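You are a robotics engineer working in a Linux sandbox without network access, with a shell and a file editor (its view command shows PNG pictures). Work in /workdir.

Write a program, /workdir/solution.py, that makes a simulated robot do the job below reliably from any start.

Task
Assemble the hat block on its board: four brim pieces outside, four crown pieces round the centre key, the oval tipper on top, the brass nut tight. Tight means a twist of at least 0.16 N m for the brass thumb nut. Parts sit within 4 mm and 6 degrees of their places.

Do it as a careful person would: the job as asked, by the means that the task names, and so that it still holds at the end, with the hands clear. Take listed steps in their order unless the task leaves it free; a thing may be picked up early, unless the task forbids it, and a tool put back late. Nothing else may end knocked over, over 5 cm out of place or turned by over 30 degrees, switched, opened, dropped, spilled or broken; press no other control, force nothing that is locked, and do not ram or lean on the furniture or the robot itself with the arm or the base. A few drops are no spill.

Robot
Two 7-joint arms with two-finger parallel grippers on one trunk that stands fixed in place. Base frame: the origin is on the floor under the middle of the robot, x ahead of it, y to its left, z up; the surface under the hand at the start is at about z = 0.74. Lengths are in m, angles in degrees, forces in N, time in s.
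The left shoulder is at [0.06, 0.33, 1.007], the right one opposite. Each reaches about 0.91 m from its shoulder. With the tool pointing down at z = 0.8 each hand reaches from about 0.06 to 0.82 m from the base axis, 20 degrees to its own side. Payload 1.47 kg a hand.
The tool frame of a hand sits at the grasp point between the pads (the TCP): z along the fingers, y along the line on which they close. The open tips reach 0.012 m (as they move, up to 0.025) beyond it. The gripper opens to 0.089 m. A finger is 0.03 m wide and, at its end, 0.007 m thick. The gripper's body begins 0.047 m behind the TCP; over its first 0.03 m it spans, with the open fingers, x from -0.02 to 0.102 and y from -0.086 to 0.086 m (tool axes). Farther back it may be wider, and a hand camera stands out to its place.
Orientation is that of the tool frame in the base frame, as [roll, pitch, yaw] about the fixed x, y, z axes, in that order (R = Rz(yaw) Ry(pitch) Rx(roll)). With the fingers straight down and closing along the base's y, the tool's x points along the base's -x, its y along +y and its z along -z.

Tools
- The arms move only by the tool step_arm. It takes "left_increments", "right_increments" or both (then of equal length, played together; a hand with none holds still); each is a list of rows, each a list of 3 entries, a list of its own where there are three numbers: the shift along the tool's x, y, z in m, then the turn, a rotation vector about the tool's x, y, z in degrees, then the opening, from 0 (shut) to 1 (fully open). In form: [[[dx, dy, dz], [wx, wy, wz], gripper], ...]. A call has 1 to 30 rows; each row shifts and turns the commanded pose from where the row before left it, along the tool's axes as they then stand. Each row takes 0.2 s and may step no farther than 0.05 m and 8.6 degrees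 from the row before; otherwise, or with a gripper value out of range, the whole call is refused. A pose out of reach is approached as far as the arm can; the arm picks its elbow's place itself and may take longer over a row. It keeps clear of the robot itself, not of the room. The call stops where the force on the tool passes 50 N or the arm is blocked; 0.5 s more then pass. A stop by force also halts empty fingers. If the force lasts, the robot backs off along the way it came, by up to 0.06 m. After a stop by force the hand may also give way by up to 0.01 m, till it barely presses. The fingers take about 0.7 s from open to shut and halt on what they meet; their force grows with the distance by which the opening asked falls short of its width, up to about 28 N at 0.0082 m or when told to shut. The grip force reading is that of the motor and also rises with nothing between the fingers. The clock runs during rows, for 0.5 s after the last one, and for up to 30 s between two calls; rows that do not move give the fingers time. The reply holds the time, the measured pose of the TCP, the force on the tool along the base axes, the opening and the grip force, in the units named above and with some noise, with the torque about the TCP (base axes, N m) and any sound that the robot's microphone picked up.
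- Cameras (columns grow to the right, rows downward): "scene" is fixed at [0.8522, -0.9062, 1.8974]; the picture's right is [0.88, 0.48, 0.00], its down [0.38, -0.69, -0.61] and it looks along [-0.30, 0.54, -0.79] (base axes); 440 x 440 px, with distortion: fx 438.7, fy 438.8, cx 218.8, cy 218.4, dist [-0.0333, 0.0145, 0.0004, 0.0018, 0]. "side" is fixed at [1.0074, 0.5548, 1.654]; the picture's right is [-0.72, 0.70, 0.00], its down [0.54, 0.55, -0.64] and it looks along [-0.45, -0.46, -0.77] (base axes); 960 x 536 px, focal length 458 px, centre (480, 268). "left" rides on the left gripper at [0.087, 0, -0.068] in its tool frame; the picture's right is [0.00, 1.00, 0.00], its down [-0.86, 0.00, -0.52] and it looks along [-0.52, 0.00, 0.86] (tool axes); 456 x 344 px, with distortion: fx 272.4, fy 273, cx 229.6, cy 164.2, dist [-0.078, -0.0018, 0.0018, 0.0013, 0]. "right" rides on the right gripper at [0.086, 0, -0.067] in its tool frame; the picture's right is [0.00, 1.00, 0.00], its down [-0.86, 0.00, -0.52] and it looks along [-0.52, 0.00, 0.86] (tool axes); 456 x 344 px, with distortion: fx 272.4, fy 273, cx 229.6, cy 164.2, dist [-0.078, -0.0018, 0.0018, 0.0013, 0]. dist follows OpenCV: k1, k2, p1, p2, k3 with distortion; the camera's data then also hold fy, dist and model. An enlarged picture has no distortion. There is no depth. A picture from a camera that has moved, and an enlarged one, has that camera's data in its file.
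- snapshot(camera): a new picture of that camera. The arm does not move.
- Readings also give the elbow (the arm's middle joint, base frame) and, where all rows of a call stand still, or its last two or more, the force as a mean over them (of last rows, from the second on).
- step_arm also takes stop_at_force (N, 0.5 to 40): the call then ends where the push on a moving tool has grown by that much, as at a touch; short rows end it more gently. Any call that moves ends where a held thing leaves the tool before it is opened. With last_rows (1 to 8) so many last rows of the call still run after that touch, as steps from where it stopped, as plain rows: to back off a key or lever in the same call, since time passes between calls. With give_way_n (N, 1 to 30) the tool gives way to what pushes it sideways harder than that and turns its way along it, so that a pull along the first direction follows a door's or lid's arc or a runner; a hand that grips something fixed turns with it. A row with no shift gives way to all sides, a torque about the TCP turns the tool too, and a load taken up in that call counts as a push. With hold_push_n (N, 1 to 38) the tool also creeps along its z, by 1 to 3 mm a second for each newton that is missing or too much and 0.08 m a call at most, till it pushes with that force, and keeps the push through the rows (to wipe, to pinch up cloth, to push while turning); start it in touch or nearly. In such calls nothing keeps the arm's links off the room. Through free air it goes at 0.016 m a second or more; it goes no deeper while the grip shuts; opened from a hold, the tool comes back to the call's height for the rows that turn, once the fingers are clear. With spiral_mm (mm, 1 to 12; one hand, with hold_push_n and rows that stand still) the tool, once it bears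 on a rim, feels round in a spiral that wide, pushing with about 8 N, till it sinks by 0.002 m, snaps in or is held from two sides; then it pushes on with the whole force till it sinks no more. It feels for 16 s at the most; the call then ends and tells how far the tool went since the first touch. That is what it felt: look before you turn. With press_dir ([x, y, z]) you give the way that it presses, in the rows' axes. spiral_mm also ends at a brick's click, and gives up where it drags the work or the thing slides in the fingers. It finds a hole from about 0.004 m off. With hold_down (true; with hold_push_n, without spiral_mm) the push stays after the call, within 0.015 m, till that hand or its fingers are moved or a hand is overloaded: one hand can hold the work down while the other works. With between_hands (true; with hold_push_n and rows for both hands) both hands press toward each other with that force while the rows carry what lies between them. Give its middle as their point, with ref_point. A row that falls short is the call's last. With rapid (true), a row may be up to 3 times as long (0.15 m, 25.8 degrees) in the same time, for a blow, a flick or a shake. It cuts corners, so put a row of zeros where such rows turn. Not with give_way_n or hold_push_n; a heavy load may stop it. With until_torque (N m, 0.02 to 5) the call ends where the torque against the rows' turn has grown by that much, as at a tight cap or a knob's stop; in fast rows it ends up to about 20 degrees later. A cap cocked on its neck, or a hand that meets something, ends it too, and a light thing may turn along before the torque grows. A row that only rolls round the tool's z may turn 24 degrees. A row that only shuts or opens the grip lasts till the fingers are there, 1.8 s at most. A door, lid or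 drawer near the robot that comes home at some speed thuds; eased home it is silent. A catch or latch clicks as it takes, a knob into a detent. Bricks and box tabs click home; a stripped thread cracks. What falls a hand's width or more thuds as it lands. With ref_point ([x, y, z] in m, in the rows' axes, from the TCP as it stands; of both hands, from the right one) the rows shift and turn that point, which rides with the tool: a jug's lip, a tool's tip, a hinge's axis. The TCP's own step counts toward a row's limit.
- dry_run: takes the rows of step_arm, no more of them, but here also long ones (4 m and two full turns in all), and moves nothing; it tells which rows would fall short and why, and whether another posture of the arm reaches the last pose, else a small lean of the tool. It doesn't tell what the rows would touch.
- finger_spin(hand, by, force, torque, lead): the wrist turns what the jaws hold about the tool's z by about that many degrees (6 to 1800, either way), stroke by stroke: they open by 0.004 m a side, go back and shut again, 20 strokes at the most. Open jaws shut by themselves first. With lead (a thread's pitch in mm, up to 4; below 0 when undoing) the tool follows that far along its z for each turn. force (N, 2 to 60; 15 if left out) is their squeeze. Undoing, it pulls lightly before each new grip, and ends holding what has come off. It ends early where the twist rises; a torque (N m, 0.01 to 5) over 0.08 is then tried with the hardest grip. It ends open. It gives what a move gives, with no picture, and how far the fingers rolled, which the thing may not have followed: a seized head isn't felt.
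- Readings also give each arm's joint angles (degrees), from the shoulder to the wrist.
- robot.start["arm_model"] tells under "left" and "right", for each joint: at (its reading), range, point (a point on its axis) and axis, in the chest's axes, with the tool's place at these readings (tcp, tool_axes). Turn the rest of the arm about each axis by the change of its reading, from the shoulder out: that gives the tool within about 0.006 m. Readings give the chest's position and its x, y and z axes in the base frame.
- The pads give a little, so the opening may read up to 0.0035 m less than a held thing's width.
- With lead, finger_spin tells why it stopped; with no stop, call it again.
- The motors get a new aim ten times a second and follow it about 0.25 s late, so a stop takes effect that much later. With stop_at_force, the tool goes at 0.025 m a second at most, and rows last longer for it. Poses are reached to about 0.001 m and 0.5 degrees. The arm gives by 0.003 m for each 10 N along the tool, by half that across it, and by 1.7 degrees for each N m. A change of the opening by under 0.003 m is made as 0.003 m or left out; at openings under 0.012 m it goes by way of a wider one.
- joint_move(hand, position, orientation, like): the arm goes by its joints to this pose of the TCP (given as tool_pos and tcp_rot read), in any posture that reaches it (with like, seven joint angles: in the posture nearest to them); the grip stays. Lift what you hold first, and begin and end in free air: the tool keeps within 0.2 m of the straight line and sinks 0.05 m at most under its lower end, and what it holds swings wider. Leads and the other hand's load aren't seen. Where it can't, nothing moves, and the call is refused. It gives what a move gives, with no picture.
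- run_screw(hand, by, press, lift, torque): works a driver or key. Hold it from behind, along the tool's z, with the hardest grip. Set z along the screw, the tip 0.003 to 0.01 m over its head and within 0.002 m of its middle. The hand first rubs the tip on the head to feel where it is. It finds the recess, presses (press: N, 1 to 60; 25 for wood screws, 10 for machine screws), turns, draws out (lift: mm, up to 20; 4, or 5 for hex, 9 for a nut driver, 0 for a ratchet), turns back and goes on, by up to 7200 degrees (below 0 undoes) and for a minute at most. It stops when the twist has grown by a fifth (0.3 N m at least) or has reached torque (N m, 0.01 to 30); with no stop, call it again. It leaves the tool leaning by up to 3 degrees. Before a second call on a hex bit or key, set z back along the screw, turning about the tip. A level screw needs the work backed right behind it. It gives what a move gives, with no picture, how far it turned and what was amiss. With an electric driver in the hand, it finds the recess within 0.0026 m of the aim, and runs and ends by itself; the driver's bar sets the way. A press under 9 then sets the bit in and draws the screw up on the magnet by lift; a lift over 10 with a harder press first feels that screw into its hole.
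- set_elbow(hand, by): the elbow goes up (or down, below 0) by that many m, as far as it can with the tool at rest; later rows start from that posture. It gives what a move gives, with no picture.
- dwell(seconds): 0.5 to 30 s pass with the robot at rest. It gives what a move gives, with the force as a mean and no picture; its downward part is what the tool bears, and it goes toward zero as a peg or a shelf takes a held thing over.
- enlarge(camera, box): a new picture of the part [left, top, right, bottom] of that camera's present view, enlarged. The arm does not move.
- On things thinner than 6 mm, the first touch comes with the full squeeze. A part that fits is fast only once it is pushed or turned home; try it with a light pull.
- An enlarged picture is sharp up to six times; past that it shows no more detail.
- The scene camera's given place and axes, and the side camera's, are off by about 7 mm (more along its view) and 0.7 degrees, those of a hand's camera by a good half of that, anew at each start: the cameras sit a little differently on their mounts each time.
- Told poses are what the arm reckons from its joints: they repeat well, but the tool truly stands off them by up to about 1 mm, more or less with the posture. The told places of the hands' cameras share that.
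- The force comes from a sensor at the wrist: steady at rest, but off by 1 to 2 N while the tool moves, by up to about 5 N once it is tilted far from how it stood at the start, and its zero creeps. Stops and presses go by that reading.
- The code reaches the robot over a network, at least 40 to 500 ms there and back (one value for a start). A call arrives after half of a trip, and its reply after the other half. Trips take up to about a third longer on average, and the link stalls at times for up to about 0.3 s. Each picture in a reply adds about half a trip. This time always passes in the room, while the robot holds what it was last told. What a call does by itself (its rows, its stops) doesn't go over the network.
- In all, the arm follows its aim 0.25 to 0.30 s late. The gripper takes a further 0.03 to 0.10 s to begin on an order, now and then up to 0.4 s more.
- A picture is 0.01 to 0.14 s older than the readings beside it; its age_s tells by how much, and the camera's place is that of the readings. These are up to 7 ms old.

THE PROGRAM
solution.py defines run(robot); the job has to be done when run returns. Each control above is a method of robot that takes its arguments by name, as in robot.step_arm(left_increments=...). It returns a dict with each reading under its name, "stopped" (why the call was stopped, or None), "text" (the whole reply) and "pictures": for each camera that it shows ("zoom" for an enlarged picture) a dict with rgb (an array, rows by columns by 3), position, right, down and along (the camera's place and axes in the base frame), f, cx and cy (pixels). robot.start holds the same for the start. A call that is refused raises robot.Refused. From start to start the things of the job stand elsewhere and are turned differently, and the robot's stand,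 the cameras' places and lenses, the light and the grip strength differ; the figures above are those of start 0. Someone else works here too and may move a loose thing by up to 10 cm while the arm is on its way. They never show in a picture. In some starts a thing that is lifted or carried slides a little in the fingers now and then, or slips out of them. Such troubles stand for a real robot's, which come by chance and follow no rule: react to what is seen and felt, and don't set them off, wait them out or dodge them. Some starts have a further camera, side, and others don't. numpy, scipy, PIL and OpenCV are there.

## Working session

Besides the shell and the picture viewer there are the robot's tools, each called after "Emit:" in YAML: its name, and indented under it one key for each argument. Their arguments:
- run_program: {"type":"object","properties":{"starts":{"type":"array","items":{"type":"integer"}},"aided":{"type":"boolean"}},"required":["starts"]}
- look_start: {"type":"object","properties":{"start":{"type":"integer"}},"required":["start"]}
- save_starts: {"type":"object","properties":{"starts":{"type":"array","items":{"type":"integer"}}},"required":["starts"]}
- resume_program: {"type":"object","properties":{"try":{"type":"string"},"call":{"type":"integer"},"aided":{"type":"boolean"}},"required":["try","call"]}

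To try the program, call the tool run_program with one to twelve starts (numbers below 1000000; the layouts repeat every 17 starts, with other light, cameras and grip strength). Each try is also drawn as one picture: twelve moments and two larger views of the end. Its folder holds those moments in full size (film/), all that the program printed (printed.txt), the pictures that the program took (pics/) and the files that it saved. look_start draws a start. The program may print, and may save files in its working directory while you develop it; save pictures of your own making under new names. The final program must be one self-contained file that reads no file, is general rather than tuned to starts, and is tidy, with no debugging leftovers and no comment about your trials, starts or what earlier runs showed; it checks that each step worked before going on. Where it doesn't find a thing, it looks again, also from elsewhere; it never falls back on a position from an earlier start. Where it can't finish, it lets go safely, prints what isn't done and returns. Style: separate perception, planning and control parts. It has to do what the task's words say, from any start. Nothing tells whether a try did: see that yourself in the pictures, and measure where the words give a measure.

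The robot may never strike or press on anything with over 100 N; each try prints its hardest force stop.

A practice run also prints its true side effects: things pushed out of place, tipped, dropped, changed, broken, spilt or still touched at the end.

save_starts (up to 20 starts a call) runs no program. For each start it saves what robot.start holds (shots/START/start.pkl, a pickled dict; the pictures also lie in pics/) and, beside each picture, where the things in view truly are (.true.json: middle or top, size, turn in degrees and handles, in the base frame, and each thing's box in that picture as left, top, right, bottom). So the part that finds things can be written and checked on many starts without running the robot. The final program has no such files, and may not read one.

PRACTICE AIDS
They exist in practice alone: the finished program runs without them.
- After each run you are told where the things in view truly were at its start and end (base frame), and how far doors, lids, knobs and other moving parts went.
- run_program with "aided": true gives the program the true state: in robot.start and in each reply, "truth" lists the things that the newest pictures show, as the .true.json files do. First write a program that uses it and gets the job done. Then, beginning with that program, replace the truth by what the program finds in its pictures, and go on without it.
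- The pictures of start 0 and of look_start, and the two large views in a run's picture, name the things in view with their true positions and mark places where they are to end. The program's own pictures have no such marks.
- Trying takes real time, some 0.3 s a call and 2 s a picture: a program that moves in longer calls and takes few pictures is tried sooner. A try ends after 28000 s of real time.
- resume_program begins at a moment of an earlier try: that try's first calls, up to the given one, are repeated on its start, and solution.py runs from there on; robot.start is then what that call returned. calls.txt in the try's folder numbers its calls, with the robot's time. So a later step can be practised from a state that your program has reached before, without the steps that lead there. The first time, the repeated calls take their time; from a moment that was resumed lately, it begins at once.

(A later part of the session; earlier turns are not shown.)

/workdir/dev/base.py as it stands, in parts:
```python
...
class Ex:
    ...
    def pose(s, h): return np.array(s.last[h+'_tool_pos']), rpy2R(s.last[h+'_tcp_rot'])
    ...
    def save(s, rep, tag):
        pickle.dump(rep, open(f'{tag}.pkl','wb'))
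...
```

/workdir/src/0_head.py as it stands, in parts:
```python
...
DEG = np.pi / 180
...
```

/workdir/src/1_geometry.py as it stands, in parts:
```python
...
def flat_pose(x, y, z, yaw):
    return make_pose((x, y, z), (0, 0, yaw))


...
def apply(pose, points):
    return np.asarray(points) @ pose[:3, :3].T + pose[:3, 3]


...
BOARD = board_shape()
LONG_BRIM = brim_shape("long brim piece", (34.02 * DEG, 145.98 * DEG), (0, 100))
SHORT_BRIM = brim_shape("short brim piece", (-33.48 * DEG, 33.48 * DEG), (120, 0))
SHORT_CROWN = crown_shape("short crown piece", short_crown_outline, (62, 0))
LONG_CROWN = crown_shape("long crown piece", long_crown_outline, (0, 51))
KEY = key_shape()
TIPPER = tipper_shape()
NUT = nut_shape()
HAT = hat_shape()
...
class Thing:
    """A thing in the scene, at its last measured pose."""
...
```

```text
----------------------------------------------------------------------------------------------------------------------------------------------------------------------------------------------------------------------------------------------------------------------------------------------------------------------------------------------------------------------------------------------------------------------------------------------------------------------------------------------------------------------------------------------------------------------------------------------------------------------------------------------------------------------------------------------------------------------------------------------------------------------------------------------------------------------------------------------------------------------------------------------------------------------------------------------------------------------------------------------------------------------------------------------------------------------------------------------------------------------------------------------------------------------------------------------------------------------------------------------------------------------------------------------------------------------------------------------------------------------------------------------------------------------------------------------------------------------------------------------------------------------------------------------------------------------------------------------------------------------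-----------------------------------------------------------------------------------------------------------------------------------------------------------------------------------------------------------------------------------------------------------------------------------------------------------------------------------------------------------------------------------------------------------------------------------------------------------------------------------------------------------------------------------------------------------------------------------------------------------------------------------------------------------------------------------------------------------------------------------------------------------------------------------------------------------------------------------------------------------------------------------------------------------------------------------------------------------------------------

start 5: the program ran to its end; ended at 56 s after 33 calls; force stops 0; side effects: none; picture: runs/007_start5/film.png
truly, at the start (base frame, m): block board middle [0.476, 0.145, 0.817], turned -3.0 degrees; long brim piece middle [0.358, 0.454, 0.751], turned -88.0 degrees; long brim piece middle [0.492, 0.469, 0.751], turned -102.0 degrees; short brim piece middle [0.695, 0.345, 0.751], turned 90.0 degrees; short brim piece middle [0.804, 0.545, 0.751], turned 5.0 degrees; short crown piece middle [0.44, -0.073, 0.79], turned -109.0 degrees; short crown piece middle [0.466, -0.169, 0.79], turned -29.0 degrees; long crown piece middle [0.619, -0.177, 0.79], turned -28.0 degrees; long crown piece middle [0.614, -0.333, 0.79], turned 151.0 degrees; centre key block middle [0.388, -0.342, 0.798], turned 158.0 degrees; oval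 tipper middle [0.316, -0.101, 0.75], turned -95.0 degrees; brass thumb nut middle [0.403, -0.263, 0.75], turned -170.0 degrees; blocked hat middle [0.81, 0.15, 0.792], turned -90.0 degrees
truly, at the end (base frame, m): block board middle [0.476, 0.145, 0.817], turned -3.0 degrees; long brim piece middle [0.358, 0.454, 0.751], turned -88.0 degrees; long brim piece middle [0.492, 0.469, 0.751], turned -102.0 degrees; short brim piece middle [0.695, 0.345, 0.751], turned 90.0 degrees; short brim piece middle [0.804, 0.545, 0.751], turned 5.0 degrees; short crown piece middle [0.44, -0.073, 0.79], turned -109.0 degrees; short crown piece middle [0.466, -0.169, 0.79], turned -29.0 degrees; long crown piece middle [0.619, -0.177, 0.79], turned -28.0 degrees; long crown piece middle [0.614, -0.333, 0.79], turned 151.0 degrees; centre key block middle [0.388, -0.342, 0.798], turned 158.0 degrees; oval tipper middle [0.316, -0.101, 0.75], turned -95.0 degrees; brass thumb nut middle [0.403, -0.263, 0.75], turned -170.0 degrees
----------------------------------------------------------------------------------------------------------------------------------------------------------------------------------------------------------------------------------------------------------------------------------------------------------------------------------------------------------------------------------------------------------------------------------------------------------------------------------------------------------------------------------------------------------------------------------------------------------------------------------------------------------------------------------------------------------------------------------------------------------------------------------------------------------------------------------------------------------------------------------------------------------------------------------------------------------------------------------------------------------------------------------------------------------------------------------------------------------------------------------------------------------------------------------------------------------------------------------------------------------------------------------------------------------------------------------------------------------------------------------------------------------------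-----------------------------------------------------------------------------------------------------------------------------------------------------------------------------------------------------------------------------------------------------------------------------------------------------------------------------------------------------------------------------------------------------------------------------------------------------------------------------------------------------------------------------------------------------------------------------------------------------------------------------------------------------------------------------------------------------------------------------------------------------------------------------------------------------------------------------------------------------------------------------------------------------------------------------------------------------------------------------------------------------------------------------------------------------------------------------------------------------------------------------------------------------------------------------------

start 6: the program ran to its end; ended at 66 s after 33 calls; force stops 0; side effects: none; picture: runs/007_start6/film.png
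truly, at the start (base frame, m): block board middle [0.5, -0.02, 0.817], turned -90.0 degrees; long brim piece middle [0.372, 0.318, 0.751], turned 94.0 degrees; long brim piece middle [0.527, 0.302, 0.751], turned -94.0 degrees; short brim piece middle [0.684, 0.236, 0.751], turned 33.0 degrees; short brim piece middle [0.869, 0.302, 0.751], turned 143.0 degrees; short crown piece middle [0.39, -0.553, 0.79], turned -137.0 degrees; short crown piece middle [0.474, -0.26, 0.79], turned -47.0 degrees; long crown piece middle [0.666, -0.293, 0.79], turned 147.0 degrees; long crown piece middle [0.665, -0.501, 0.79], turned 27.0 degrees; centre key block middle [0.515, -0.479, 0.798], turned -97.0 degrees; oval tipper middle [0.355, -0.287, 0.75], turned -100.0 degrees; brass thumb nut middle [0.386, -0.43, 0.75], turned 27.0 degrees
truly, at the end (base frame, m): block board middle [0.5, -0.02, 0.817], turned -90.0 degrees; long brim piece middle [0.372, 0.318, 0.751], turned 94.0 degrees; long brim piece middle [0.527, 0.302, 0.751], turned -94.0 degrees; short brim piece middle [0.684, 0.236, 0.751], turned 33.0 degrees; short brim piece middle [0.869, 0.302, 0.751], turned 143.0 degrees; short crown piece middle [0.39, -0.553, 0.79], turned -137.0 degrees; short crown piece middle [0.474, -0.26, 0.79], turned -47.0 degrees; long crown piece middle [0.666, -0.293, 0.79], turned 147.0 degrees; long crown piece middle [0.665, -0.501, 0.79], turned 27.0 degrees; centre key block middle [0.515, -0.479, 0.798], turned -97.0 degrees; oval tipper middle [0.355, -0.287, 0.75], turned -100.0 degrees; brass thumb nut middle [0.386, -0.43, 0.75], turned 27.0 degrees
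------------------------------------------------------------------------------------------------------------------------------------------------------------------------------------------------------------------------------------------------------------------------------------------------------------------------------------------------------------------------------------------------------------------------------------------------------------------------------------------------------------------------------------------------------------------------------------------------------------------------------------------------------------------------------------------------------------------------------------------------------------------------------------------------------------------------------------------------------------------------------------------------------------------------------------------------------------------------------------------------------------------------------------------------------------------------------------------------------------------------------------------------------------------------------------------------------------------------------------------------------------------------------------------------------------------------------------------------------------------------------------------------------------------------------------------------------------------------------------------------------------------------------------------------------------------------------------------------------------------------------------------------------------------------------------------------------------------------------------------------------------------------------------------------------------------------------------------------------------------------------------------------------------------------------------------------------------------------------------------------------------------------------------------------------------------------------------------------------------------------------------------------------------------------------------------------------------------------------------------------------------------------------------------------------------------------------------------------------------------------------------------------------------------------------------------------------------------------------------------------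---------------------------------------------------------------------------------------------------

start 8: the program ran to its end; ended at 54 s after 32 calls; force stops 0; side effects: none; picture: runs/007_start8/film.png
truly, at the start (base frame, m): block board middle [0.596, 0.098, 0.817], turned -99.0 degrees; long brim piece middle [0.413, 0.444, 0.751], turned 91.0 degrees; long brim piece middle [0.558, 0.457, 0.751], turned -72.0 degrees; short brim piece middle [0.822, 0.369, 0.751], turned 67.0 degrees; short brim piece middle [0.742, 0.55, 0.751], turned -138.0 degrees; short crown piece middle [0.519, -0.149, 0.79], turned -86.0 degrees; short crown piece middle [0.518, -0.291, 0.79], turned 54.0 degrees; long crown piece middle [0.774, -0.133, 0.79], turned 175.0 degrees; long crown piece middle [0.702, -0.272, 0.79], turned -161.0 degrees; centre key block middle [0.704, -0.408, 0.798], turned 123.0 degrees; oval tipper middle [0.378, -0.202, 0.75], turned 113.0 degrees; brass thumb nut middle [0.521, -0.39, 0.75], turned -144.0 degrees
truly, at the end (base frame, m): block board middle [0.596, 0.098, 0.817], turned -99.0 degrees; long brim piece middle [0.413, 0.444, 0.751], turned 91.0 degrees; long brim piece middle [0.558, 0.457, 0.751], turned -72.0 degrees; short brim piece middle [0.822, 0.369, 0.751], turned 67.0 degrees; short brim piece middle [0.742, 0.55, 0.751], turned -138.0 degrees; short crown piece middle [0.519, -0.149, 0.79], turned -86.0 degrees; short crown piece middle [0.518, -0.291, 0.79], turned 54.0 degrees; long crown piece middle [0.774, -0.133, 0.79], turned 175.0 degrees; long crown piece middle [0.702, -0.272, 0.79], turned -161.0 degrees; centre key block middle [0.704, -0.408, 0.798], turned 123.0 degrees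; oval tipper middle [0.378, -0.202, 0.75], turned 113.0 degrees; brass thumb nut middle [0.521, -0.39, 0.75], turned -144.0 degrees
-----------------------------------------------------------------------------------------------------------------------------------------------------------------------------------------------------------------------------------------------------------------------------------------------------------------------------------------------------------------------------------------------------------------------------------------------------------------------------------------------------------------------------------------------------------------------------------------------------------------------------------------------------------------------------------------------------------------------------------------------------------------------------------------------------------------------------------------------------------------------------------------------------------------------------------------------------------------------------------------------------------------------------------------------------------------------------------------------------------------------------------------------------------------------------------------------------------------------------------------------------------------------------------------------------------------------------------------------------------------------------------------------------------------------------------------------------------------------------------------------------------------------------------------------------------------------------------------------------------------------------------------------------------------------------------------------------------------------------------------------------------------------------------------------------------------------------------------------------------------------------------------------------------------------------------------------------------------------------------------------------------------------------------------------------------------------------------------------------------------------------------------------------------------------------------------------------------------------------------------------------------------------------------------------------------------------------------------------------------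----------------------------------------------------------------------------------------------------------------------------------------------------------------------------------------------------------------------------------------

start 10: the program ran to its end; ended at 72 s after 33 calls; force stops 0; side effects: none; picture: runs/007_start10/film.png
truly, at the start (base frame, m): block board middle [0.424, 0.085, 0.817], turned 87.0 degrees; long brim piece middle [0.28, 0.425, 0.751], turned -89.0 degrees; long brim piece middle [0.442, 0.442, 0.751], turned 94.0 degrees; short brim piece middle [0.676, 0.389, 0.751], turned 92.0 degrees; short brim piece middle [0.617, 0.567, 0.751], turned 124.0 degrees; short crown piece middle [0.448, -0.162, 0.79], turned 49.0 degrees; short crown piece middle [0.294, -0.43, 0.79], turned 95.0 degrees; long crown piece middle [0.634, -0.151, 0.79], turned -173.0 degrees; long crown piece middle [0.533, -0.292, 0.79], turned -179.0 degrees; centre key block middle [0.377, -0.343, 0.798], turned -83.0 degrees; oval tipper middle [0.317, -0.168, 0.75], turned -86.0 degrees; brass thumb nut middle [0.23, 0.036, 0.75], turned 138.0 degrees; blocked hat middle [0.76, 0.1, 0.792], turned -90.0 degrees
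truly, at the end (base frame, m): block board middle [0.424, 0.085, 0.817], turned 87.0 degrees; long brim piece middle [0.28, 0.425, 0.751], turned -89.0 degrees; long brim piece middle [0.442, 0.442, 0.751], turned 94.0 degrees; short brim piece middle [0.676, 0.389, 0.751], turned 92.0 degrees; short brim piece middle [0.617, 0.567, 0.751], turned 124.0 degrees; short crown piece middle [0.448, -0.162, 0.79], turned 49.0 degrees; short crown piece middle [0.294, -0.43, 0.79], turned 95.0 degrees; long crown piece middle [0.634, -0.151, 0.79], turned -173.0 degrees; long crown piece middle [0.533, -0.292, 0.79], turned -179.0 degrees; centre key block middle [0.377, -0.343, 0.798], turned -83.0 degrees; oval tipper middle [0.317, -0.168, 0.75], turned -86.0 degrees; brass thumb nut middle [0.23, 0.036, 0.75], turned 138.0 degrees
-------------------------------------------------------------------------------------------------------------------------------------------------------------------------------------------------------------------------------------------------------------------------------------------------------------------------------------------------------------------------------------------------------------------------------------------------------------------------------------------------------------------------------------------------------------------------------------------------------------------------------------------------------------------------------------------------------------------------------------------------------------------------------------------------------------------------------------------------------------------------------------------------------------------------------------------------------------------------------------------------------------------------------------------------------------------------------------------------------------------------------------------------------------------------------------------------------------------------------------------------------------------------------------------------------------------------------------------------------------------------------------------------------------------------------------------------------------------------------------------------------------------------------------------------------------------------------------------------------------------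--------------------------------------------------------------------------------------------------------------------------------------------------------------------------------------------------------------------------------------------------------------------------------------------------------------------------------------------------------------------------------------------------------------------------------------------------------------------------------------------------------------------------------------------------------------------------------------------------------------------------------------------------------------------------------------------------------------------------------------------------------------------------------------------------------------------------------------------------------------------------------------------------------------------------------------------------------------------------------

start 11: the program ran to its end; ended at 60 s after 33 calls; force stops 0; side effects: none; picture: runs/007_start11/film.png
truly, at the start (base frame, m): block board middle [0.486, 0.167, 0.817], turned -90.0 degrees; long brim piece middle [0.392, 0.544, 0.751], turned -96.0 degrees; long brim piece middle [0.525, 0.503, 0.751], turned -91.0 degrees; short brim piece middle [0.7, 0.425, 0.751], turned 98.0 degrees; short brim piece middle [0.699, 0.577, 0.751], turned 74.0 degrees; short crown piece middle [0.488, -0.046, 0.79], turned -84.0 degrees; short crown piece middle [0.454, -0.137, 0.79], turned -76.0 degrees; long crown piece middle [0.642, -0.066, 0.79], turned 14.0 degrees; long crown piece middle [0.56, -0.25, 0.79], turned 72.0 degrees; centre key block middle [0.431, -0.303, 0.798], turned 8.0 degrees; oval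 tipper middle [0.348, -0.101, 0.75], turned -92.0 degrees; brass thumb nut middle [0.364, -0.22, 0.75], turned -119.0 degrees
truly, at the end (base frame, m): block board middle [0.558, 0.197, 0.817], turned -88.0 degrees; long brim piece middle [0.392, 0.544, 0.751], turned -96.0 degrees; long brim piece middle [0.525, 0.503, 0.751], turned -91.0 degrees; short brim piece middle [0.7, 0.425, 0.751], turned 98.0 degrees; short brim piece middle [0.699, 0.577, 0.751], turned 74.0 degrees; short crown piece middle [0.488, -0.046, 0.79], turned -84.0 degrees; short crown piece middle [0.454, -0.137, 0.79], turned -76.0 degrees; long crown piece middle [0.642, -0.066, 0.79], turned 14.0 degrees; long crown piece middle [0.56, -0.25, 0.79], turned 72.0 degrees; centre key block middle [0.431, -0.303, 0.798], turned 8.0 degrees; oval tipper middle [0.348, -0.101, 0.75], turned -92.0 degrees; brass thumb nut middle [0.364, -0.22, 0.75], turned -119.0 degrees
---------------------------------------------------------------------------------------------------------------------------------------------------------------------------------------------------------------------------------------------------------------------------------------------------------------------------------------------------------------------------------------------------------------------------------------------------------------------------------------------------------------------------------------------------------------------------------------------------------------------------------------------------------------------------------------------------------------------------------------------------------------------------------------------------------------------------------------------------------------------------------------------------------------------------------------------------------------------------------------------------------------------------------------------------------------------------------------------------------------------------------------------------------------------------------------------------------------------------------------------------------------------------------------------------------------------------------------------------------------------------------------------------------------------------------------------------------------------------------------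------------------------------------------------------------------------------------------------------------------------------------------------------------------------------------------------------------------------------------------------------------------------------------------------------------------------------------------------------------------------------------------------------------------------------------------------------------------------------------------------------------------------------------------------------------------------------------------------------------------------------------------------------------------------------------------------------------------------------------------------------------------------------------------------------------------------------------------------------------------------------------------------------------------------------------------------------------------------------------------------------------------------------------------------------------------------------------------------------------

start 13: the program ran to its end; ended at 66 s after 33 calls; force stops 0; side effects: none; picture: runs/007_start13/film.png
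truly, at the start (base frame, m): block board middle [0.45, -0.02, 0.817], turned -90.0 degrees; long brim piece middle [0.336, 0.331, 0.751], turned -102.0 degrees; long brim piece middle [0.524, 0.321, 0.751], turned -112.0 degrees; short brim piece middle [0.837, 0.275, 0.751], turned 92.0 degrees; short brim piece middle [0.612, 0.534, 0.751], turned -92.0 degrees; short crown piece middle [0.531, -0.327, 0.79], turned 151.0 degrees; short crown piece middle [0.362, -0.373, 0.79], turned 179.0 degrees; long crown piece middle [0.665, -0.231, 0.79], turned -177.0 degrees; long crown piece middle [0.746, -0.374, 0.79], turned -54.0 degrees; centre key block middle [0.558, -0.54, 0.798], turned -49.0 degrees; oval tipper middle [0.325, -0.261, 0.75], turned -56.0 degrees; brass thumb nut middle [0.29, -0.489, 0.75], turned 0.0 degrees
truly, at the end (base frame, m): block board middle [0.45, -0.02, 0.817], turned -90.0 degrees; long brim piece middle [0.336, 0.331, 0.751], turned -102.0 degrees; long brim piece middle [0.524, 0.321, 0.751], turned -112.0 degrees; short brim piece middle [0.837, 0.275, 0.751], turned 92.0 degrees; short brim piece middle [0.612, 0.534, 0.751], turned -92.0 degrees; short crown piece middle [0.531, -0.327, 0.79], turned 151.0 degrees; short crown piece middle [0.362, -0.373, 0.79], turned 179.0 degrees; long crown piece middle [0.665, -0.231, 0.79], turned -177.0 degrees; long crown piece middle [0.746, -0.374, 0.79], turned -54.0 degrees; centre key block middle [0.558, -0.54, 0.798], turned -49.0 degrees; oval tipper middle [0.325, -0.261, 0.75], turned -56.0 degrees; brass thumb nut middle [0.29, -0.489, 0.75], turned 0.0 degrees
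------------------------------------------------------------------------------------------------------------------------------------------------------------------------------------------------------------------------------------------------------------------------------------------------------------------------------------------------------------------------------------------------------------------------------------------------------------------------------------------------------------------------------------------------------------------------------------------------------------------------------------------------------------------------------------------------------------------------------------------------------------------------------------------------------------------------------------------------------------------------------------------------------------------------------------------------------------------------------------------------------------------------------------------------------------------------------------------------------------------------------------------------------------------------------------------------------------------------------------------------------------------------------------------------------------------------------------------------------------------------------------------------------------------------------------------------------------------------------------------------------------------------------------------------------------------------------------------------------------------------------------------------------------------------------------------------------------------------------------------------------------------------------------------------------------------------------------------------------------------------------------------------------------------------------------------------------------------------------------------------------------------------------------------------------------------------------------------------------------------------------------------------------------------------------------------------------------------------------------------------------------------------------------------------------------------------------------------------------------------------------------------------------------------------------------------------------------------------------------------------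---------------------------------------------------------------------------------------------------

start 37: the program ran to its end; ended at 65 s after 33 calls; force stops 0; side effects: none; picture: runs/007_start37/film.png
truly, at the start (base frame, m): block board middle [0.37, 0.022, 0.817], turned -92.0 degrees; long brim piece middle [0.276, 0.349, 0.751], turned -87.0 degrees; long brim piece middle [0.424, 0.375, 0.751], turned -96.0 degrees; short brim piece middle [0.543, 0.486, 0.751], turned 7.0 degrees; short brim piece middle [0.759, 0.389, 0.751], turned 172.0 degrees; short crown piece middle [0.395, -0.199, 0.79], turned -84.0 degrees; short crown piece middle [0.51, -0.313, 0.79], turned -49.0 degrees; long crown piece middle [0.545, -0.215, 0.79], turned 179.0 degrees; long crown piece middle [0.525, -0.466, 0.79], turned -85.0 degrees; centre key block middle [0.705, -0.319, 0.798], turned 41.0 degrees; oval tipper middle [0.361, -0.33, 0.75], turned -167.0 degrees; brass thumb nut middle [0.265, -0.441, 0.75], turned 39.0 degrees
truly, at the end (base frame, m): block board middle [0.37, 0.022, 0.817], turned -92.0 degrees; long brim piece middle [0.276, 0.349, 0.751], turned -87.0 degrees; long brim piece middle [0.424, 0.375, 0.751], turned -96.0 degrees; short brim piece middle [0.543, 0.486, 0.751], turned 7.0 degrees; short brim piece middle [0.759, 0.389, 0.751], turned 172.0 degrees; short crown piece middle [0.395, -0.199, 0.79], turned -84.0 degrees; short crown piece middle [0.51, -0.313, 0.79], turned -49.0 degrees; long crown piece middle [0.545, -0.215, 0.79], turned 179.0 degrees; long crown piece middle [0.525, -0.466, 0.79], turned -85.0 degrees; centre key block middle [0.705, -0.319, 0.798], turned 41.0 degrees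; oval tipper middle [0.361, -0.33, 0.75], turned -167.0 degrees; brass thumb nut middle [0.265, -0.441, 0.75], turned 39.0 degrees
------------------------------------------------------------------------------------------------------------------------------------------------------------------------------------------------------------------------------------------------------------------------------------------------------------------------------------------------------------------------------------------------------------------------------------------------------------------------------------------------------------------------------------------------------------------------------------------------------------------------------------------------------------------------------------------------------------------------------------------------------------------------------------------------------------------------------------------------------------------------------------------------------------------------------------------------------------------------------------------------------------------------------------------------------------------------------------------------------------------------------------------------------------------------------------------------------------------------------------------------------------------------------------------------------------------------------------------------------------------------------------------------------------------------------------------------------------------------------------------------------------------------------------------------------------------------------------------------------------------------------------------------------------------------------------------------------------------------------------------------------------------------------------------------------------------------------------------------------------------------------------------------------------------------------------------------------------------------------------------------------------------------------------------------------------------------------------------------------------------------------------------------------------------------------------------------------------------------------------------------------------------------------------------------------------------------------------------------------------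---------------------------------------------------------------------------------------------------------------------------------------------------------------------------------------------------------------------------------------
```

```bash
cd /workdir && cat runs/007_start8/printed.txt | cut -c1-220 | head -24; grep -h REFUSED runs/007_*/printed.txt | cut -c1-300; cat > dev/dm.py <<'EOF'
import sys,pickle,numpy as np
from PIL import Image, ImageDraw
def load(s): return pickle.load(open(f'/workdir/runs/007_start{s}/data.pkl','rb'))
def mont(ims,out,cols,scale=1.0):
    ims=[Image.fromarray(i) for i in ims]
    w=int(max(i.width for i in ims)*scale); h=int(max(i.height for i in ims)*scale)
    W=Image.new('RGB',(w*cols,h*((len(ims)+cols-1)//cols)))
    for k,i in enumerate(ims):
        i=i.resize((int(i.width*scale),int(i.height*scale)),Image.BICUBIC)
        ImageDraw.Draw(i).text((3,3),str(k),fill=(255,255,0))
        W.paste(i,((k%cols)*w,(k//cols)*h))
    W.save(out)
if __name__=='__main__':
    d=load(sys.argv[1]); mont([list(e[3]['pictures'].values())[0]['rgb'] for e in d[1:] if e[1]!='side'],'m1.png',4,0.9)
EOF
python3 dev/dm.py 11; python3 - <<'EOF'
import sys; sys.path.insert(0,'/workdir/dev')
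from dm import *
d=load(11)
for e in d[1:]:
    b=[t for t in e[3].get('truth',[]) if t['name']=='block board']
    print(e[0],e[1],e[3]['time'],b[0]['centre'] if b else None, [ (t['name'][:7]) for t in e[3].get('truth',[])])
print(d[3][3]['truth'][0]); print({k:(v if k!='rgb' else v.shape) for k,v in d[3][3]['pictures']['left'].items()})
print(d[0][1].keys())
EOF
```

```text
right [ 0.27 -0.58  1.1 ] [-50. -29.   0. 122.   0.  87.   0.] [-51.1, -29.2, 0.8, 122.4, 0.3, 86.6, -0.1] 3.5 None
left [0.365 0.441 1.097] [  6. -31.   0. 130.   0.  73.  89.] [-13.8, -32.1, 11.8, 129.4, -24.9, 84.3, 95.6] 8.9 None
left [0.642 0.529 1.097] [-26.   7.   0.  97.   0. 100. -40.] [5.7, 8.8, -32.8, 96.4, 29.6, 54.2, -51.5] 12.7 None
left [0.643 0.207 1.097] [ 19.   4.   0. 102.   0. 100.  40.] [-13.2, 4.7, 32.3, 100.8, -27.2, 53.1, 50.8] 15.7 None
left [0.429 0.138 1.097] [  8. -15.   0. 117.   0.  75. -85.] [34.9, -16.5, -20.7, 116.9, 25.7, 78.3, -92.8] 19.4 None
left [0.467 0.083 1.052] [  31.   -1.    0.  104.    0.   77. -142.] [35.5, -0.5, -4.2, 103.5, 0.1, 77.1, -142.4] 21.3 None
left [0.56  0.113 0.967] [ 23.  -2.   0. 132.   0.  81.  -0.] [27.5, -2.1, -4.1, 132.3, 0.1, 19.0, -0.2] 25.0 None
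left [0.589 0.157 1.023] [ 22.  20.   0.  82.   0.  74. 117.] [28.2, 20.1, -8.0, 81.5, -6.3, 83.3, 118.1] 28.3 None
left [0.27 0.58 1.1 ] [-50. -29.   0. 122.   0.  87.   0.] [-50.7, -29.0, 0.4, 122.2, 0.4, 86.8, -0.4] 31.5 None
right [ 0.348 -0.461  1.097] [  2. -32.   0. 131.   0.  73.  89.] [-22.0, -34.1, 14.7, 130.6, -23.1, 84.0, 93.9] 34.2 None
right [ 0.622 -0.491  1.097] [-23.   2.   0. 104.   0.  99. -40.] [-11.5, 1.7, -10.4, 103.6, 24.1, 51.8, -48.8] 38.0 None
right [ 0.621 -0.122  1.097] [ 27.   4.   0. 101.   0. 100.  40.] [-8.5, 5.6, 36.3, 100.0, -28.0, 53.4, 51.0] 40.9 None
right [ 0.355 -0.117  1.097] [ 13. -24.   0. 125.   0.  74. -87.] [36.6, -25.4, -15.9, 124.5, 24.7, 80.7, -93.9] 44.6 None
right [0.468 0.079 1.052] [  45.   20.    0.   76.    0.   83. -144.] [43.6, 20.7, 2.0, 76.3, -0.7, 83.2, -143.2] 46.5 None
right [0.566 0.074 0.967] [ 39.  16.   0. 110.   0.  86.   0.] [1.5, 20.3, 39.8, 108.6, -26.8, 26.2, 18.4] 50.6 None
REFUSED right [0.605 0.039 1.023] [ 38.  53.   0.  29.   0.  93. 118.] it found no way there; nothing moved
right [ 0.27 -0.58  1.1 ] [-50. -29.   0. 122.   0.  87.   0.] [-50.7, -28.8, 0.6, 122.1, 0.3, 86.9, -0.2] 53.6 None
----------------------------------------------------------------------------------------------------------------------------------------------------------------------------------------------------------------------------
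REFUSED right [0.605 0.039 1.023] [ 38.  53.   0.  29.   0.  93. 118.] it found no way there; nothing movedTraceback (most recent call last):
  File "<stdin>", line 6, in <module>
KeyError: 'time'
```

View /workdir/m1.png

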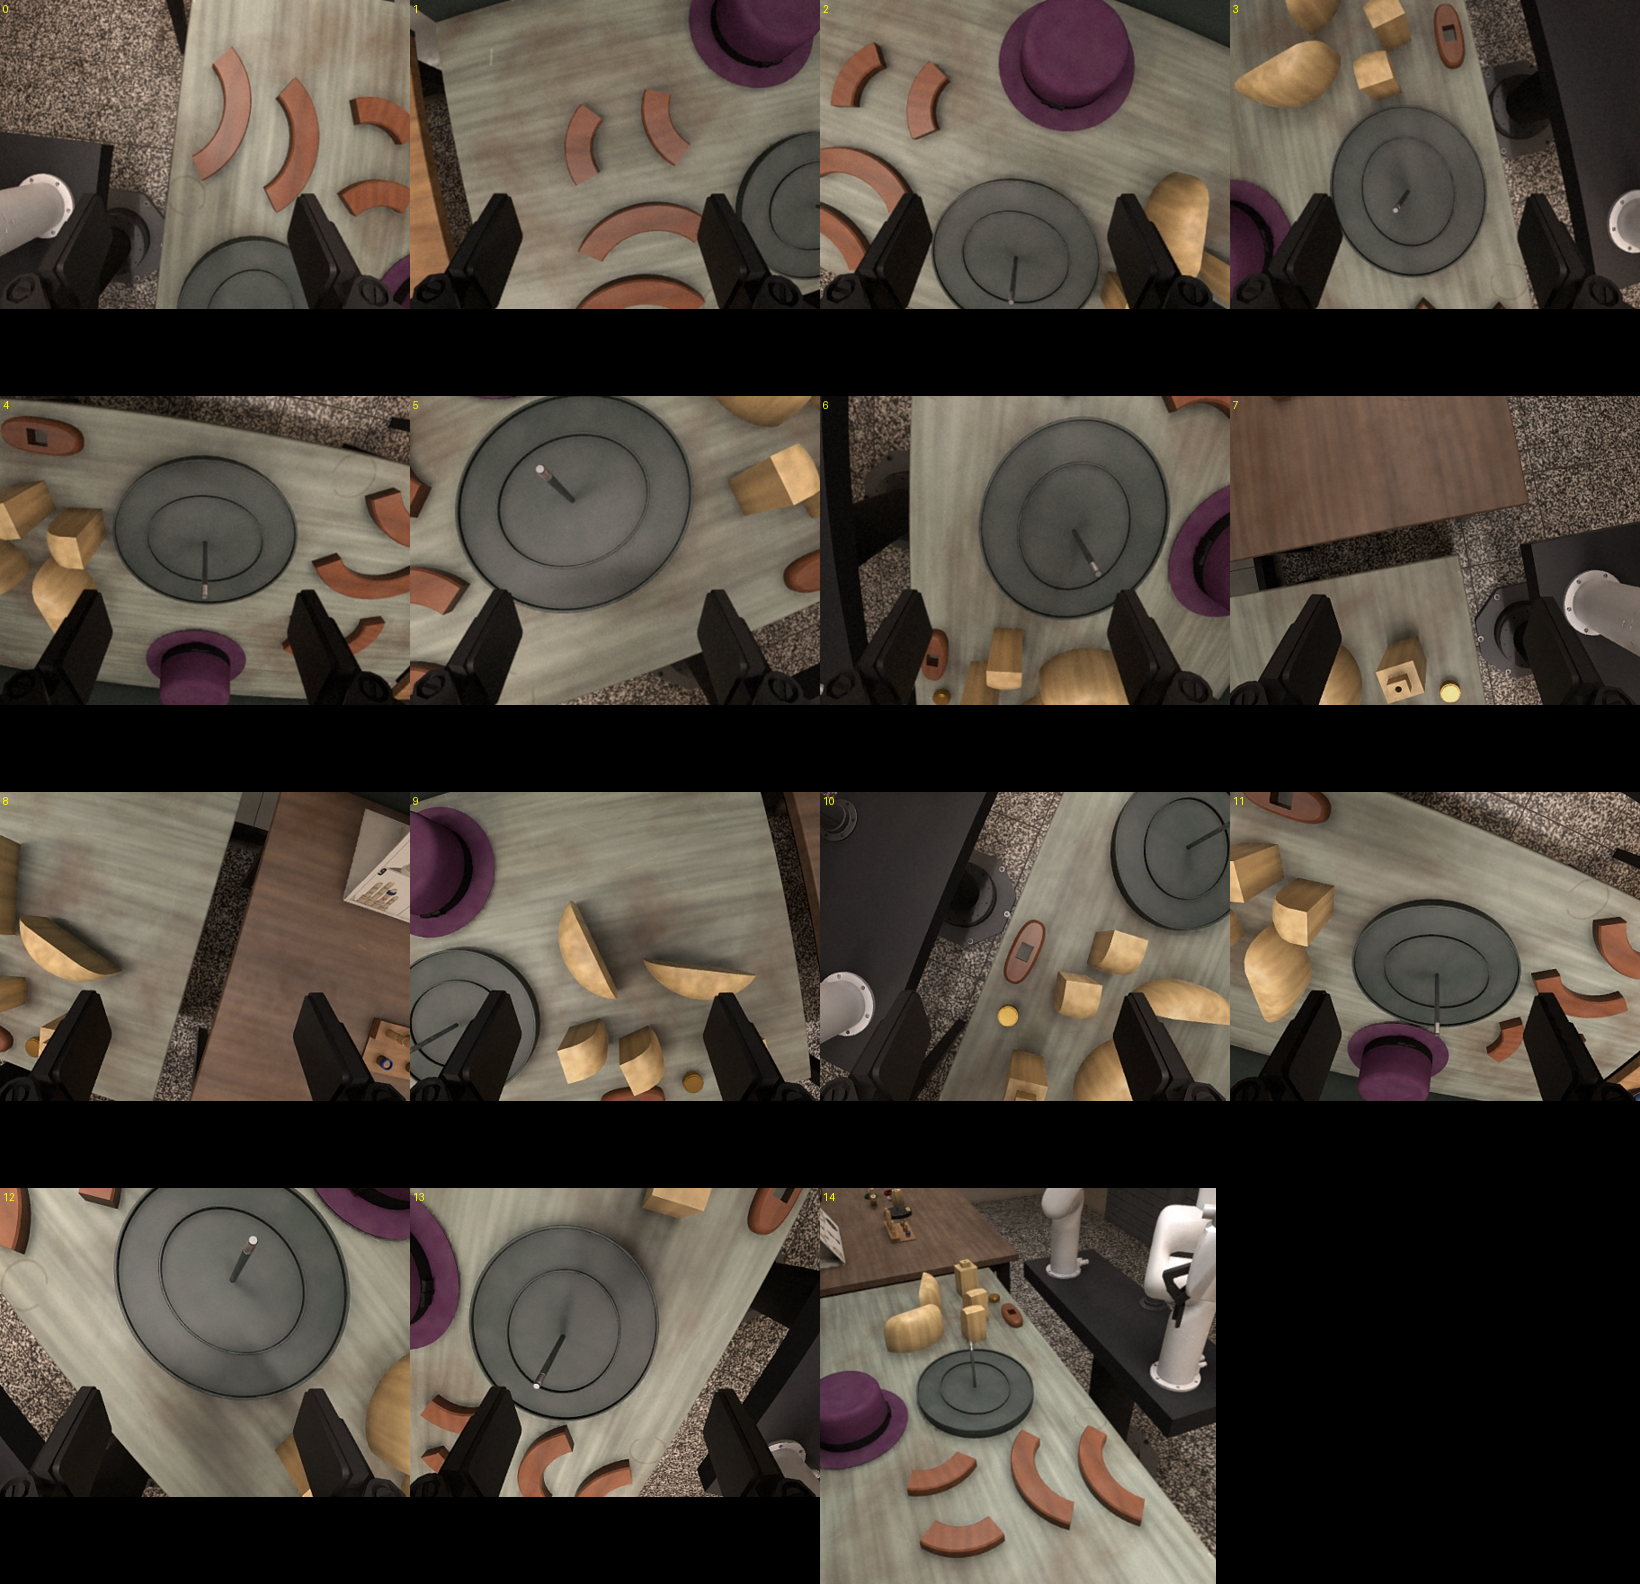

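```bash
cd /workdir && python3 - <<'EOF'
import sys; sys.path.insert(0,'/workdir/dev')
from dm import *
d=load(11)
print(d[3][3].keys())
for e in d[1:]:
    b=[t for t in e[3].get('truth',[]) if t['name']=='block board']
    print(e[0],e[1],e[2]['time'],b[0]['centre'] if b else None, len(e[3].get('truth',[])))
print(d[3][3]['truth'][0]); print({k:(v if k!='rgb' else v.shape) for k,v in d[3][3]['pictures']['left'].items()})
print(d[3][3]['text'])
print(d[3][2]['text'])
for s in [0,1,2,5,6,8,10,11,13,37]:
    st=load(s)[0][1]
    print(s,{k:(np.round(v['position'],2).tolist(),v['rgb'].shape[:2],round(v['f'])) for k,v in st['pictures'].items() if k in('scene','side')}, st['left_tool_pos'],st['right_tool_pos'],st['chest position'])
EOF
```

```text
dict_keys(['stopped', 'text', 'taken', 'truth', 'pictures'])
survey left 9.4 [0.486, 0.167, 0.817] 12
survey left 13.3 [0.486, 0.167, 0.817] 12
survey left 16.4 [0.486, 0.167, 0.817] 13
survey left 20.3 [0.486, 0.167, 0.817] 12
board left 22.2 [0.486, 0.167, 0.817] 12
board left 26.7 [0.558, 0.197, 0.817] 13
board left 29.4 [0.558, 0.197, 0.817] 13
survey right 35.6 [0.558, 0.197, 0.817] 12
survey right 39.5 [0.558, 0.197, 0.817] 12
survey right 42.6 [0.558, 0.197, 0.817] 12
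survey right 46.5 [0.558, 0.197, 0.817] 12
board right 48.5 [0.558, 0.197, 0.817] 12
board right 51.9 [0.558, 0.197, 0.817] 13
board right 55.7 [0.558, 0.197, 0.817] 13
fixed scene 59.2 [0.558, 0.197, 0.817] 12
fixed side 59.2 [0.558, 0.197, 0.817] 12
{'name': 'block board', 'centre': [0.486, 0.167, 0.817], 'size': [0.317, 0.285, 0.154], 'yaw': -90.0, 'tilt': 0, 'foot_top_z': [0.74, 0.894]}
{'position': array([0.6792, 0.2177, 1.2001]), 'right': array([ 0.3417, -0.9398, -0.0033]), 'down': array([-0.9399, -0.3417, -0.0023]), 'along': array([ 0.001 ,  0.0039, -1.    ]), 'f': 272.4, 'cx': 229.6, 'cy': 164.2, 'fy': 273.0, 'dist': array([-0.078 , -0.0018,  0.0018,  0.0013,  0.    ]), 'model': 'radial', 'age_s': 0.028, 'rgb': (344, 456, 3)}
taken
time: 16.4
left_tool_pos: [0.6426, 0.2059, 1.0974]
left_tcp_rot: [-179.8, -31.3, 19.9]
left_wrist_force: [-0.2, 0.2, 0.0]
left_ft_torque: [-0.04, -0.02, -0.02]
left_finger_gap: 0.0887
left_finger_force: 0.1
left_joint angles: [-13.9, 4.6, 33.1, 100.9, -27.3, 53.0, 50.9]
left_elbow: [0.132, 0.318, 1.2959]
right_tool_pos: [0.27, -0.5798, 1.0999]
right_tcp_rot: [-179.8, 0.0, -50.0]
right_wrist_force: [0.2, 0.0, 0.1]
right_ft_torque: [0.0, 0.02, 0.01]
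right_finger_gap: 0.0887
right_finger_force: 0.0
right_joint angles: [-50.6, -29.0, 0.4, 122.2, 0.4, 86.7, -0.3]
right_elbow: [-0.0009, -0.255, 1.289]
chest position: [-0.0, 0.0002, 1.0069]
chest axes: [[1.0, 0.0, 0.0], [0.0, 1.0, 0.0], [0.0, 0.0, 1.0]]
0 {'scene': ([0.85, -0.91, 1.9], (440, 440), 439), 'side': ([1.01, 0.55, 1.65], (536, 960), 458)} [0.4596, 0.051, 1.0218] [0.4784, -0.3913, 1.0596] [0.0, -0.0001, 1.0069]
1 {'scene': ([0.64, -0.74, 1.62], (440, 440), 416), 'side': ([0.75, 0.82, 1.62], (536, 960), 435)} [0.3736, 0.1187, 1.0883] [0.4039, -0.226, 1.0908] [-0.0001, 0.0, 1.0069]
2 {'scene': ([0.91, -0.42, 1.71], (440, 440), 327), 'side': ([0.82, 0.89, 1.49], (536, 960), 498)} [0.4415, 0.1391, 1.0266] [0.4025, -0.2286, 1.0719] [0.0001, 0.0, 1.007]
5 {'scene': ([0.64, -0.78, 1.45], (440, 440), 353), 'side': ([0.34, 1.0, 1.45], (536, 960), 622)} [0.5783, 0.2681, 0.9948] [0.4241, -0.1833, 1.0235] [0.0, 0.0, 1.007]
6 {'scene': ([0.86, 0.56, 1.72], (440, 440), 376), 'side': ([0.57, -0.84, 1.64], (536, 960), 550)} [0.3869, 0.057, 1.0713] [0.3993, -0.2329, 1.0622] [0.0, 0.0, 1.0071]
8 {'scene': ([0.96, -0.67, 1.47], (440, 440), 357), 'side': ([0.87, 0.93, 1.42], (536, 960), 501)} [0.4876, 0.2171, 0.9837] [0.5531, -0.2139, 0.9838] [0.0, 0.0, 1.0072]
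10 {'scene': ([0.9, -0.29, 1.81], (440, 440), 309), 'side': ([0.58, -1.12, 2.29], (536, 960), 736)} [0.4466, 0.1216, 0.9827] [0.3576, -0.1593, 1.0896] [0.0001, -0.0001, 1.0071]
11 {'scene': ([0.76, 1.01, 1.46], (440, 440), 491), 'side': ([0.89, -0.63, 1.46], (536, 960), 678)} [0.4503, 0.3009, 1.0188] [0.4435, -0.1326, 0.9836] [-0.0, 0.0002, 1.0069]
13 {'scene': ([0.98, 1.05, 1.69], (440, 440), 528), 'side': ([0.81, -0.77, 1.57], (536, 960), 556)} [0.3889, 0.0502, 1.0911] [0.4761, -0.3392, 1.0029] [0.0, -0.0, 1.007]
37 {'scene': ([0.72, -0.69, 1.64], (440, 440), 363), 'side': ([0.87, 0.91, 1.88], (536, 960), 688)} [0.4227, 0.1886, 1.0718] [0.4058, -0.2224, 1.0455] [0.0, -0.0001, 1.0072]
```

```bash
cd /workdir && cat > dev/lib.py <<'EOF'
import sys,pickle,glob,time,os
from PIL import Image, ImageDraw
_g=globals()
for f in sorted(glob.glob('/workdir/src/*.py')): exec(compile(open(f).read(),f,'exec'),_g)
def load(s): return pickle.load(open(f'/workdir/runs/007_start{s}/data.pkl','rb'))
STARTS=[0,1,2,5,6,8,10,11,13,37]
NAMES={'block board':BOARD,'long brim piece':LONG_BRIM,'short brim piece':SHORT_BRIM,'short crown piece':SHORT_CROWN,'long crown piece':LONG_CROWN,'centre key block':KEY,'oval tipper':TIPPER,'brass thumb nut':NUT,'blocked hat':HAT}
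def true_things(truth):
    out=[]
    for t in truth:
        if t['name'] not in NAMES: continue
        s=NAMES[t['name']]; P=flat_pose(0,0,0,t['yaw']*DEG); P[:3,3]=np.array(t['centre'])-P[:3,:3]@s.middle
        if abs(P[2,3]-.74)<.003: P[2,3]=.74
        out.append(Thing(s,P))
    return out
def pic(rep): return list(rep['pictures'].values())[0]
def mont(ims,out='/workdir/m1.png',cols=3,scale=1.0):
    ims=[Image.fromarray(i).convert('RGB') for i in ims]
    w=int(max(i.width for i in ims)*scale); h=int(max(i.height for i in ims)*scale)
    W=Image.new('RGB',(w*cols,h*((len(ims)+cols-1)//cols)))
    for k,i in enumerate(ims):
        i=i.resize((int(i.width*scale),int(i.height*scale)),Image.BICUBIC)
        ImageDraw.Draw(i).text((3,3),str(k),fill=(255,255,0))
        W.paste(i,((k%cols)*w,(k//cols)*h))
    W.save(out)
EOF
cat > dev/col.py <<'EOF'
exec(open('/workdir/dev/lib.py').read())
def proj(p,P):
    q=(P-p['position'])@np.array([p['right'],p['down'],p['along']]).T; x=q[:,:2]/q[:,2:]
    r=(x**2).sum(1,keepdims=True).clip(0,1.5); k=p.get('dist',[0,0]); x=x*(1+k[0]*r+k[1]*r*r)
    return x*p['f']+[p['cx'],p['cy']]
panels=[]
for s in STARTS:
    d=load(s)
    for cam in('left','right','scene'):
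        S={}
        for e in d[1:]:
            if e[1]!=cam: continue
            p=pic(e[3]); im=cv2.GaussianBlur(p['rgb'],(0,0),1.0).astype(float); lab=np.zeros(im.shape[:2],np.uint8)
            cv2.fillConvexPoly(lab,proj(p,np.array([[.25,-.6,.74],[.25,.6,.74],[.85,.6,.74],[.85,-.6,.74]])).round().astype(int),1)
            ts=true_things(e[3]['truth'])
            if not any(t.shape is HAT for t in ts): ts.append(Thing(HAT,flat_pose(*(true_things(d[0][1]['truth'])[0].pose[:2,3]+[.33,0]),.74,0)))
            ts.sort(key=lambda t:-np.linalg.norm(t.middle-p['position']))
            for t in ts:
                c=dict(red=2,wood=3,brass=4,dark=5,purple=6)[t.shape.colour]
                for cl in t.shape.corners: cv2.fillConvexPoly(lab,cv2.convexHull(proj(p,apply(t.pose,cl)).round().astype(np.int32)),c)
            if cam!='scene': lab[200:,:150]=0; lab[200:,310:]=0
            for c in range(1,7):
                m=cv2.erode((lab==c).astype(np.uint8),np.ones((13,13) if c!=4 and cam!='scene' else (7,7),np.uint8))>0
                S.setdefault(c,[]).append(im[m])
        S={c:np.concatenate(v) for c,v in S.items()}
        F=lambda v:np.c_[np.log((v[:,0]+4)/(v[:,1]+4)),np.log((v[:,1]+4)/(v[:,2]+4)),np.log(v[:,1]+4)]
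        ref=np.median(F(S[1]),0); print(s,cam,'table',ref.round(2),' '.join(f'{c}:{(np.median(F(S[c]),0)-ref).round(2)}' for c in range(2,7) if len(S[c])))
        if cam!='left':
            im=np.zeros((260,300,3),np.uint8)
            for c,col in zip(range(1,7),[(0,160,0),(255,0,0),(255,255,255),(255,255,0),(0,255,255),(255,0,255)]):
                f=F(S[c][np.random.rand(len(S[c]))<3000/max(1,len(S[c]))]); f-=ref*[1,1,0]
                im[np.clip(190-f[:,1]*150,0,259).astype(int),np.clip(60+f[:,0]*230,0,299).astype(int)]=col
            im[190,::4]=90; im[::4,60]=90
            panels.append(im)
mont(panels,cols=5)
EOF
python3 dev/col.py
```

```text
0 left table [0.04 0.15 4.8 ] 2:[ 0.35  0.1  -0.36] 3:[ 0.18  0.26 -0.31] 5:[-0.04 -0.07 -0.48] 6:[ 0.51 -0.49 -1.16]
0 right table [0.02 0.14 4.96] 2:[ 0.35  0.12 -0.36] 3:[0.17 0.25 0.03] 4:[0.18 0.51 0.32] 5:[-0.03 -0.06 -0.34] 6:[ 0.5  -0.48 -1.06]
0 scene table [0.05 0.16 4.88] 2:[ 0.38  0.15 -0.41] 3:[ 0.17  0.26 -0.41] 4:[ 0.19  0.42 -0.22] 5:[-0.03 -0.05 -0.39] 6:[ 0.49 -0.48 -1.09]
1 left table [-0.02  0.1   4.88] 2:[ 0.34  0.08 -0.35] 3:[ 0.18  0.28 -0.19] 4:[ 0.32  0.65 -0.63] 5:[-0.03 -0.06 -0.46] 6:[ 0.5  -0.48 -1.05]
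1 right table [0.02 0.12 4.84] 2:[ 0.36  0.11 -0.42] 3:[ 0.19  0.28 -0.13] 4:[ 0.24  0.58 -0.16] 5:[-0.04 -0.07 -0.38] 6:[ 0.5  -0.47 -1.01]
1 scene table [-0.01  0.09  4.89] 2:[ 0.37  0.15 -0.39] 3:[ 0.18  0.27 -0.23] 4:[0.09 0.42 0.56] 5:[-0.05 -0.06 -0.36] 6:[ 0.47 -0.47 -1.06]
2 left table [0.02 0.13 5.02] 2:[ 0.33  0.08 -0.33] 3:[ 0.17  0.26 -0.26] 4:[ 0.26  0.61 -0.39] 5:[-0.04 -0.06 -0.39] 6:[ 0.49 -0.47 -1.13]
2 right table [-0.02  0.09  4.98] 2:[ 0.37  0.15 -0.42] 3:[ 0.17  0.26 -0.1 ] 4:[0.18 0.47 0.05] 5:[-0.04 -0.07 -0.4 ] 6:[ 0.49 -0.48 -1.11]
2 scene table [-0.05  0.09  4.96] 2:[ 0.28  0.09 -0.26] 3:[0.15 0.21 0.11] 4:[ 0.12  0.18 -0.19] 5:[-0.03 -0.05 -0.38] 6:[ 0.48 -0.47 -1.04]
5 left table [-0.01  0.06  5.02] 2:[ 0.36  0.11 -0.42] 3:[ 0.18  0.27 -0.24] 4:[ 0.13  0.21 -0.85] 5:[-0.04 -0.06 -0.46] 6:[ 0.49 -0.47 -1.15]
5 right table [-0.02  0.06  5.03] 2:[ 0.35  0.15 -0.34] 3:[ 0.18  0.28 -0.14] 4:[0.19 0.51 0.29] 5:[-0.05 -0.07 -0.4 ] 6:[ 0.49 -0.47 -1.08]
5 scene table [0.02 0.09 5.08] 2:[ 0.18  0.09 -0.42] 3:[ 0.17  0.27 -0.29] 4:[ 0.03  0.02 -0.25] 5:[-0.05 -0.05 -0.41] 6:[ 0.47 -0.46 -1.14]
6 left table [0.04 0.16 4.86] 2:[ 0.35  0.1  -0.38] 3:[ 0.18  0.26 -0.45] 5:[-0.03 -0.06 -0.47] 6:[ 0.49 -0.47 -1.08]
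6 right table [-0.03  0.12  4.93] 2:[ 0.37  0.12 -0.39] 3:[ 0.18  0.26 -0.01] 4:[0.22 0.55 0.12] 5:[-0.03 -0.06 -0.35] 6:[ 0.48 -0.47 -1.  ]
6 scene table [-0.04  0.09  4.93] 2:[ 0.31  0.08 -0.39] 3:[ 0.18  0.28 -0.46] 4:[ 0.26  0.62 -0.78] 5:[-0.06 -0.05 -0.52] 6:[ 0.48 -0.47 -1.08]
8 left table [-0.02  0.1   4.88] 2:[ 0.36  0.1  -0.25] 3:[ 0.18  0.27 -0.32] 5:[-0.04 -0.06 -0.46] 6:[ 0.5  -0.48 -1.09]
8 right table [0.   0.1  4.88] 2:[ 0.36  0.11 -0.35] 3:[ 0.17  0.27 -0.1 ] 4:[0.21 0.54 0.39] 5:[-0.05 -0.07 -0.38] 6:[ 0.49 -0.48 -1.05]
8 scene table [0.02 0.1  4.79] 2:[ 0.37  0.18 -0.48] 3:[ 0.15  0.27 -0.28] 4:[ 0.08  0.19 -0.27] 5:[-0.06 -0.05 -0.34] 6:[ 0.47 -0.48 -1.07]
10 left table [0.04 0.15 4.84] 2:[ 0.33  0.08 -0.32] 3:[ 0.17  0.25 -0.34] 4:[0.08 0.36 0.52] 5:[-0.04 -0.06 -0.43] 6:[ 0.5  -0.48 -1.13]
10 right table [-0.01  0.1   4.9 ] 2:[ 0.37  0.13 -0.42] 3:[ 0.18  0.26 -0.11] 4:[0.11 0.37 0.51] 5:[-0.04 -0.07 -0.3 ] 6:[ 0.49 -0.48 -1.03]
10 scene table [-0.02  0.13  4.83] 2:[ 0.35  0.12 -0.25] 3:[0.16 0.24 0.05] 4:[ 0.23  0.5  -0.34] 5:[-0.03 -0.06 -0.32] 6:[ 0.5  -0.49 -1.  ]
11 left table [0.06 0.14 4.83] 2:[ 0.34  0.09 -0.29] 3:[ 0.19  0.26 -0.12] 5:[-0.04 -0.06 -0.41] 6:[ 0.49 -0.48 -1.  ]
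11 right table [0.06 0.13 4.84] 2:[ 0.35  0.14 -0.34] 3:[0.16 0.26 0.02] 4:[0.14 0.42 0.35] 5:[-0.05 -0.06 -0.3 ] 6:[ 0.47 -0.46 -0.93]
11 scene table [0.03 0.12 4.91] 2:[ 0.36  0.11 -0.24] 3:[ 0.17  0.25 -0.03] 4:[ 0.02  0.02 -0.02] 5:[-0.06 -0.05 -0.41] 6:[ 0.45 -0.45 -0.87]
13 left table [0.03 0.2  4.94] 2:[ 0.37  0.11 -0.38] 3:[ 0.19  0.26 -0.27] 5:[-0.04 -0.06 -0.45] 6:[ 0.49 -0.48 -1.11]
13 right table [0.04 0.19 4.92] 2:[ 0.38  0.14 -0.45] 3:[ 0.17  0.26 -0.05] 4:[ 0.24  0.61 -0.07] 5:[-0.03 -0.06 -0.32] 6:[ 0.49 -0.47 -0.97]
13 scene table [0.04 0.17 4.99] 2:[ 0.35  0.11 -0.37] 3:[ 0.17  0.26 -0.22] 5:[-0.06 -0.05 -0.55] 6:[ 0.47 -0.46 -1.  ]
37 left table [0.03 0.15 4.93] 2:[ 0.33  0.08 -0.31] 3:[ 0.18  0.26 -0.36] 5:[-0.03 -0.06 -0.42] 6:[ 0.47 -0.46 -1.02]
37 right table [0.02 0.14 5.07] 2:[ 0.39  0.15 -0.4 ] 3:[ 0.17  0.25 -0.11] 4:[0.24 0.58 0.04] 5:[-0.02 -0.06 -0.29] 6:[ 0.46 -0.44 -0.86]
37 scene table [0.06 0.15 4.91] 2:[ 0.38  0.16 -0.39] 3:[ 0.16  0.24 -0.1 ] 4:[ 0.25  0.6  -0.05] 5:[-0.04 -0.05 -0.34] 6:[ 0.47 -0.45 -0.97]
```

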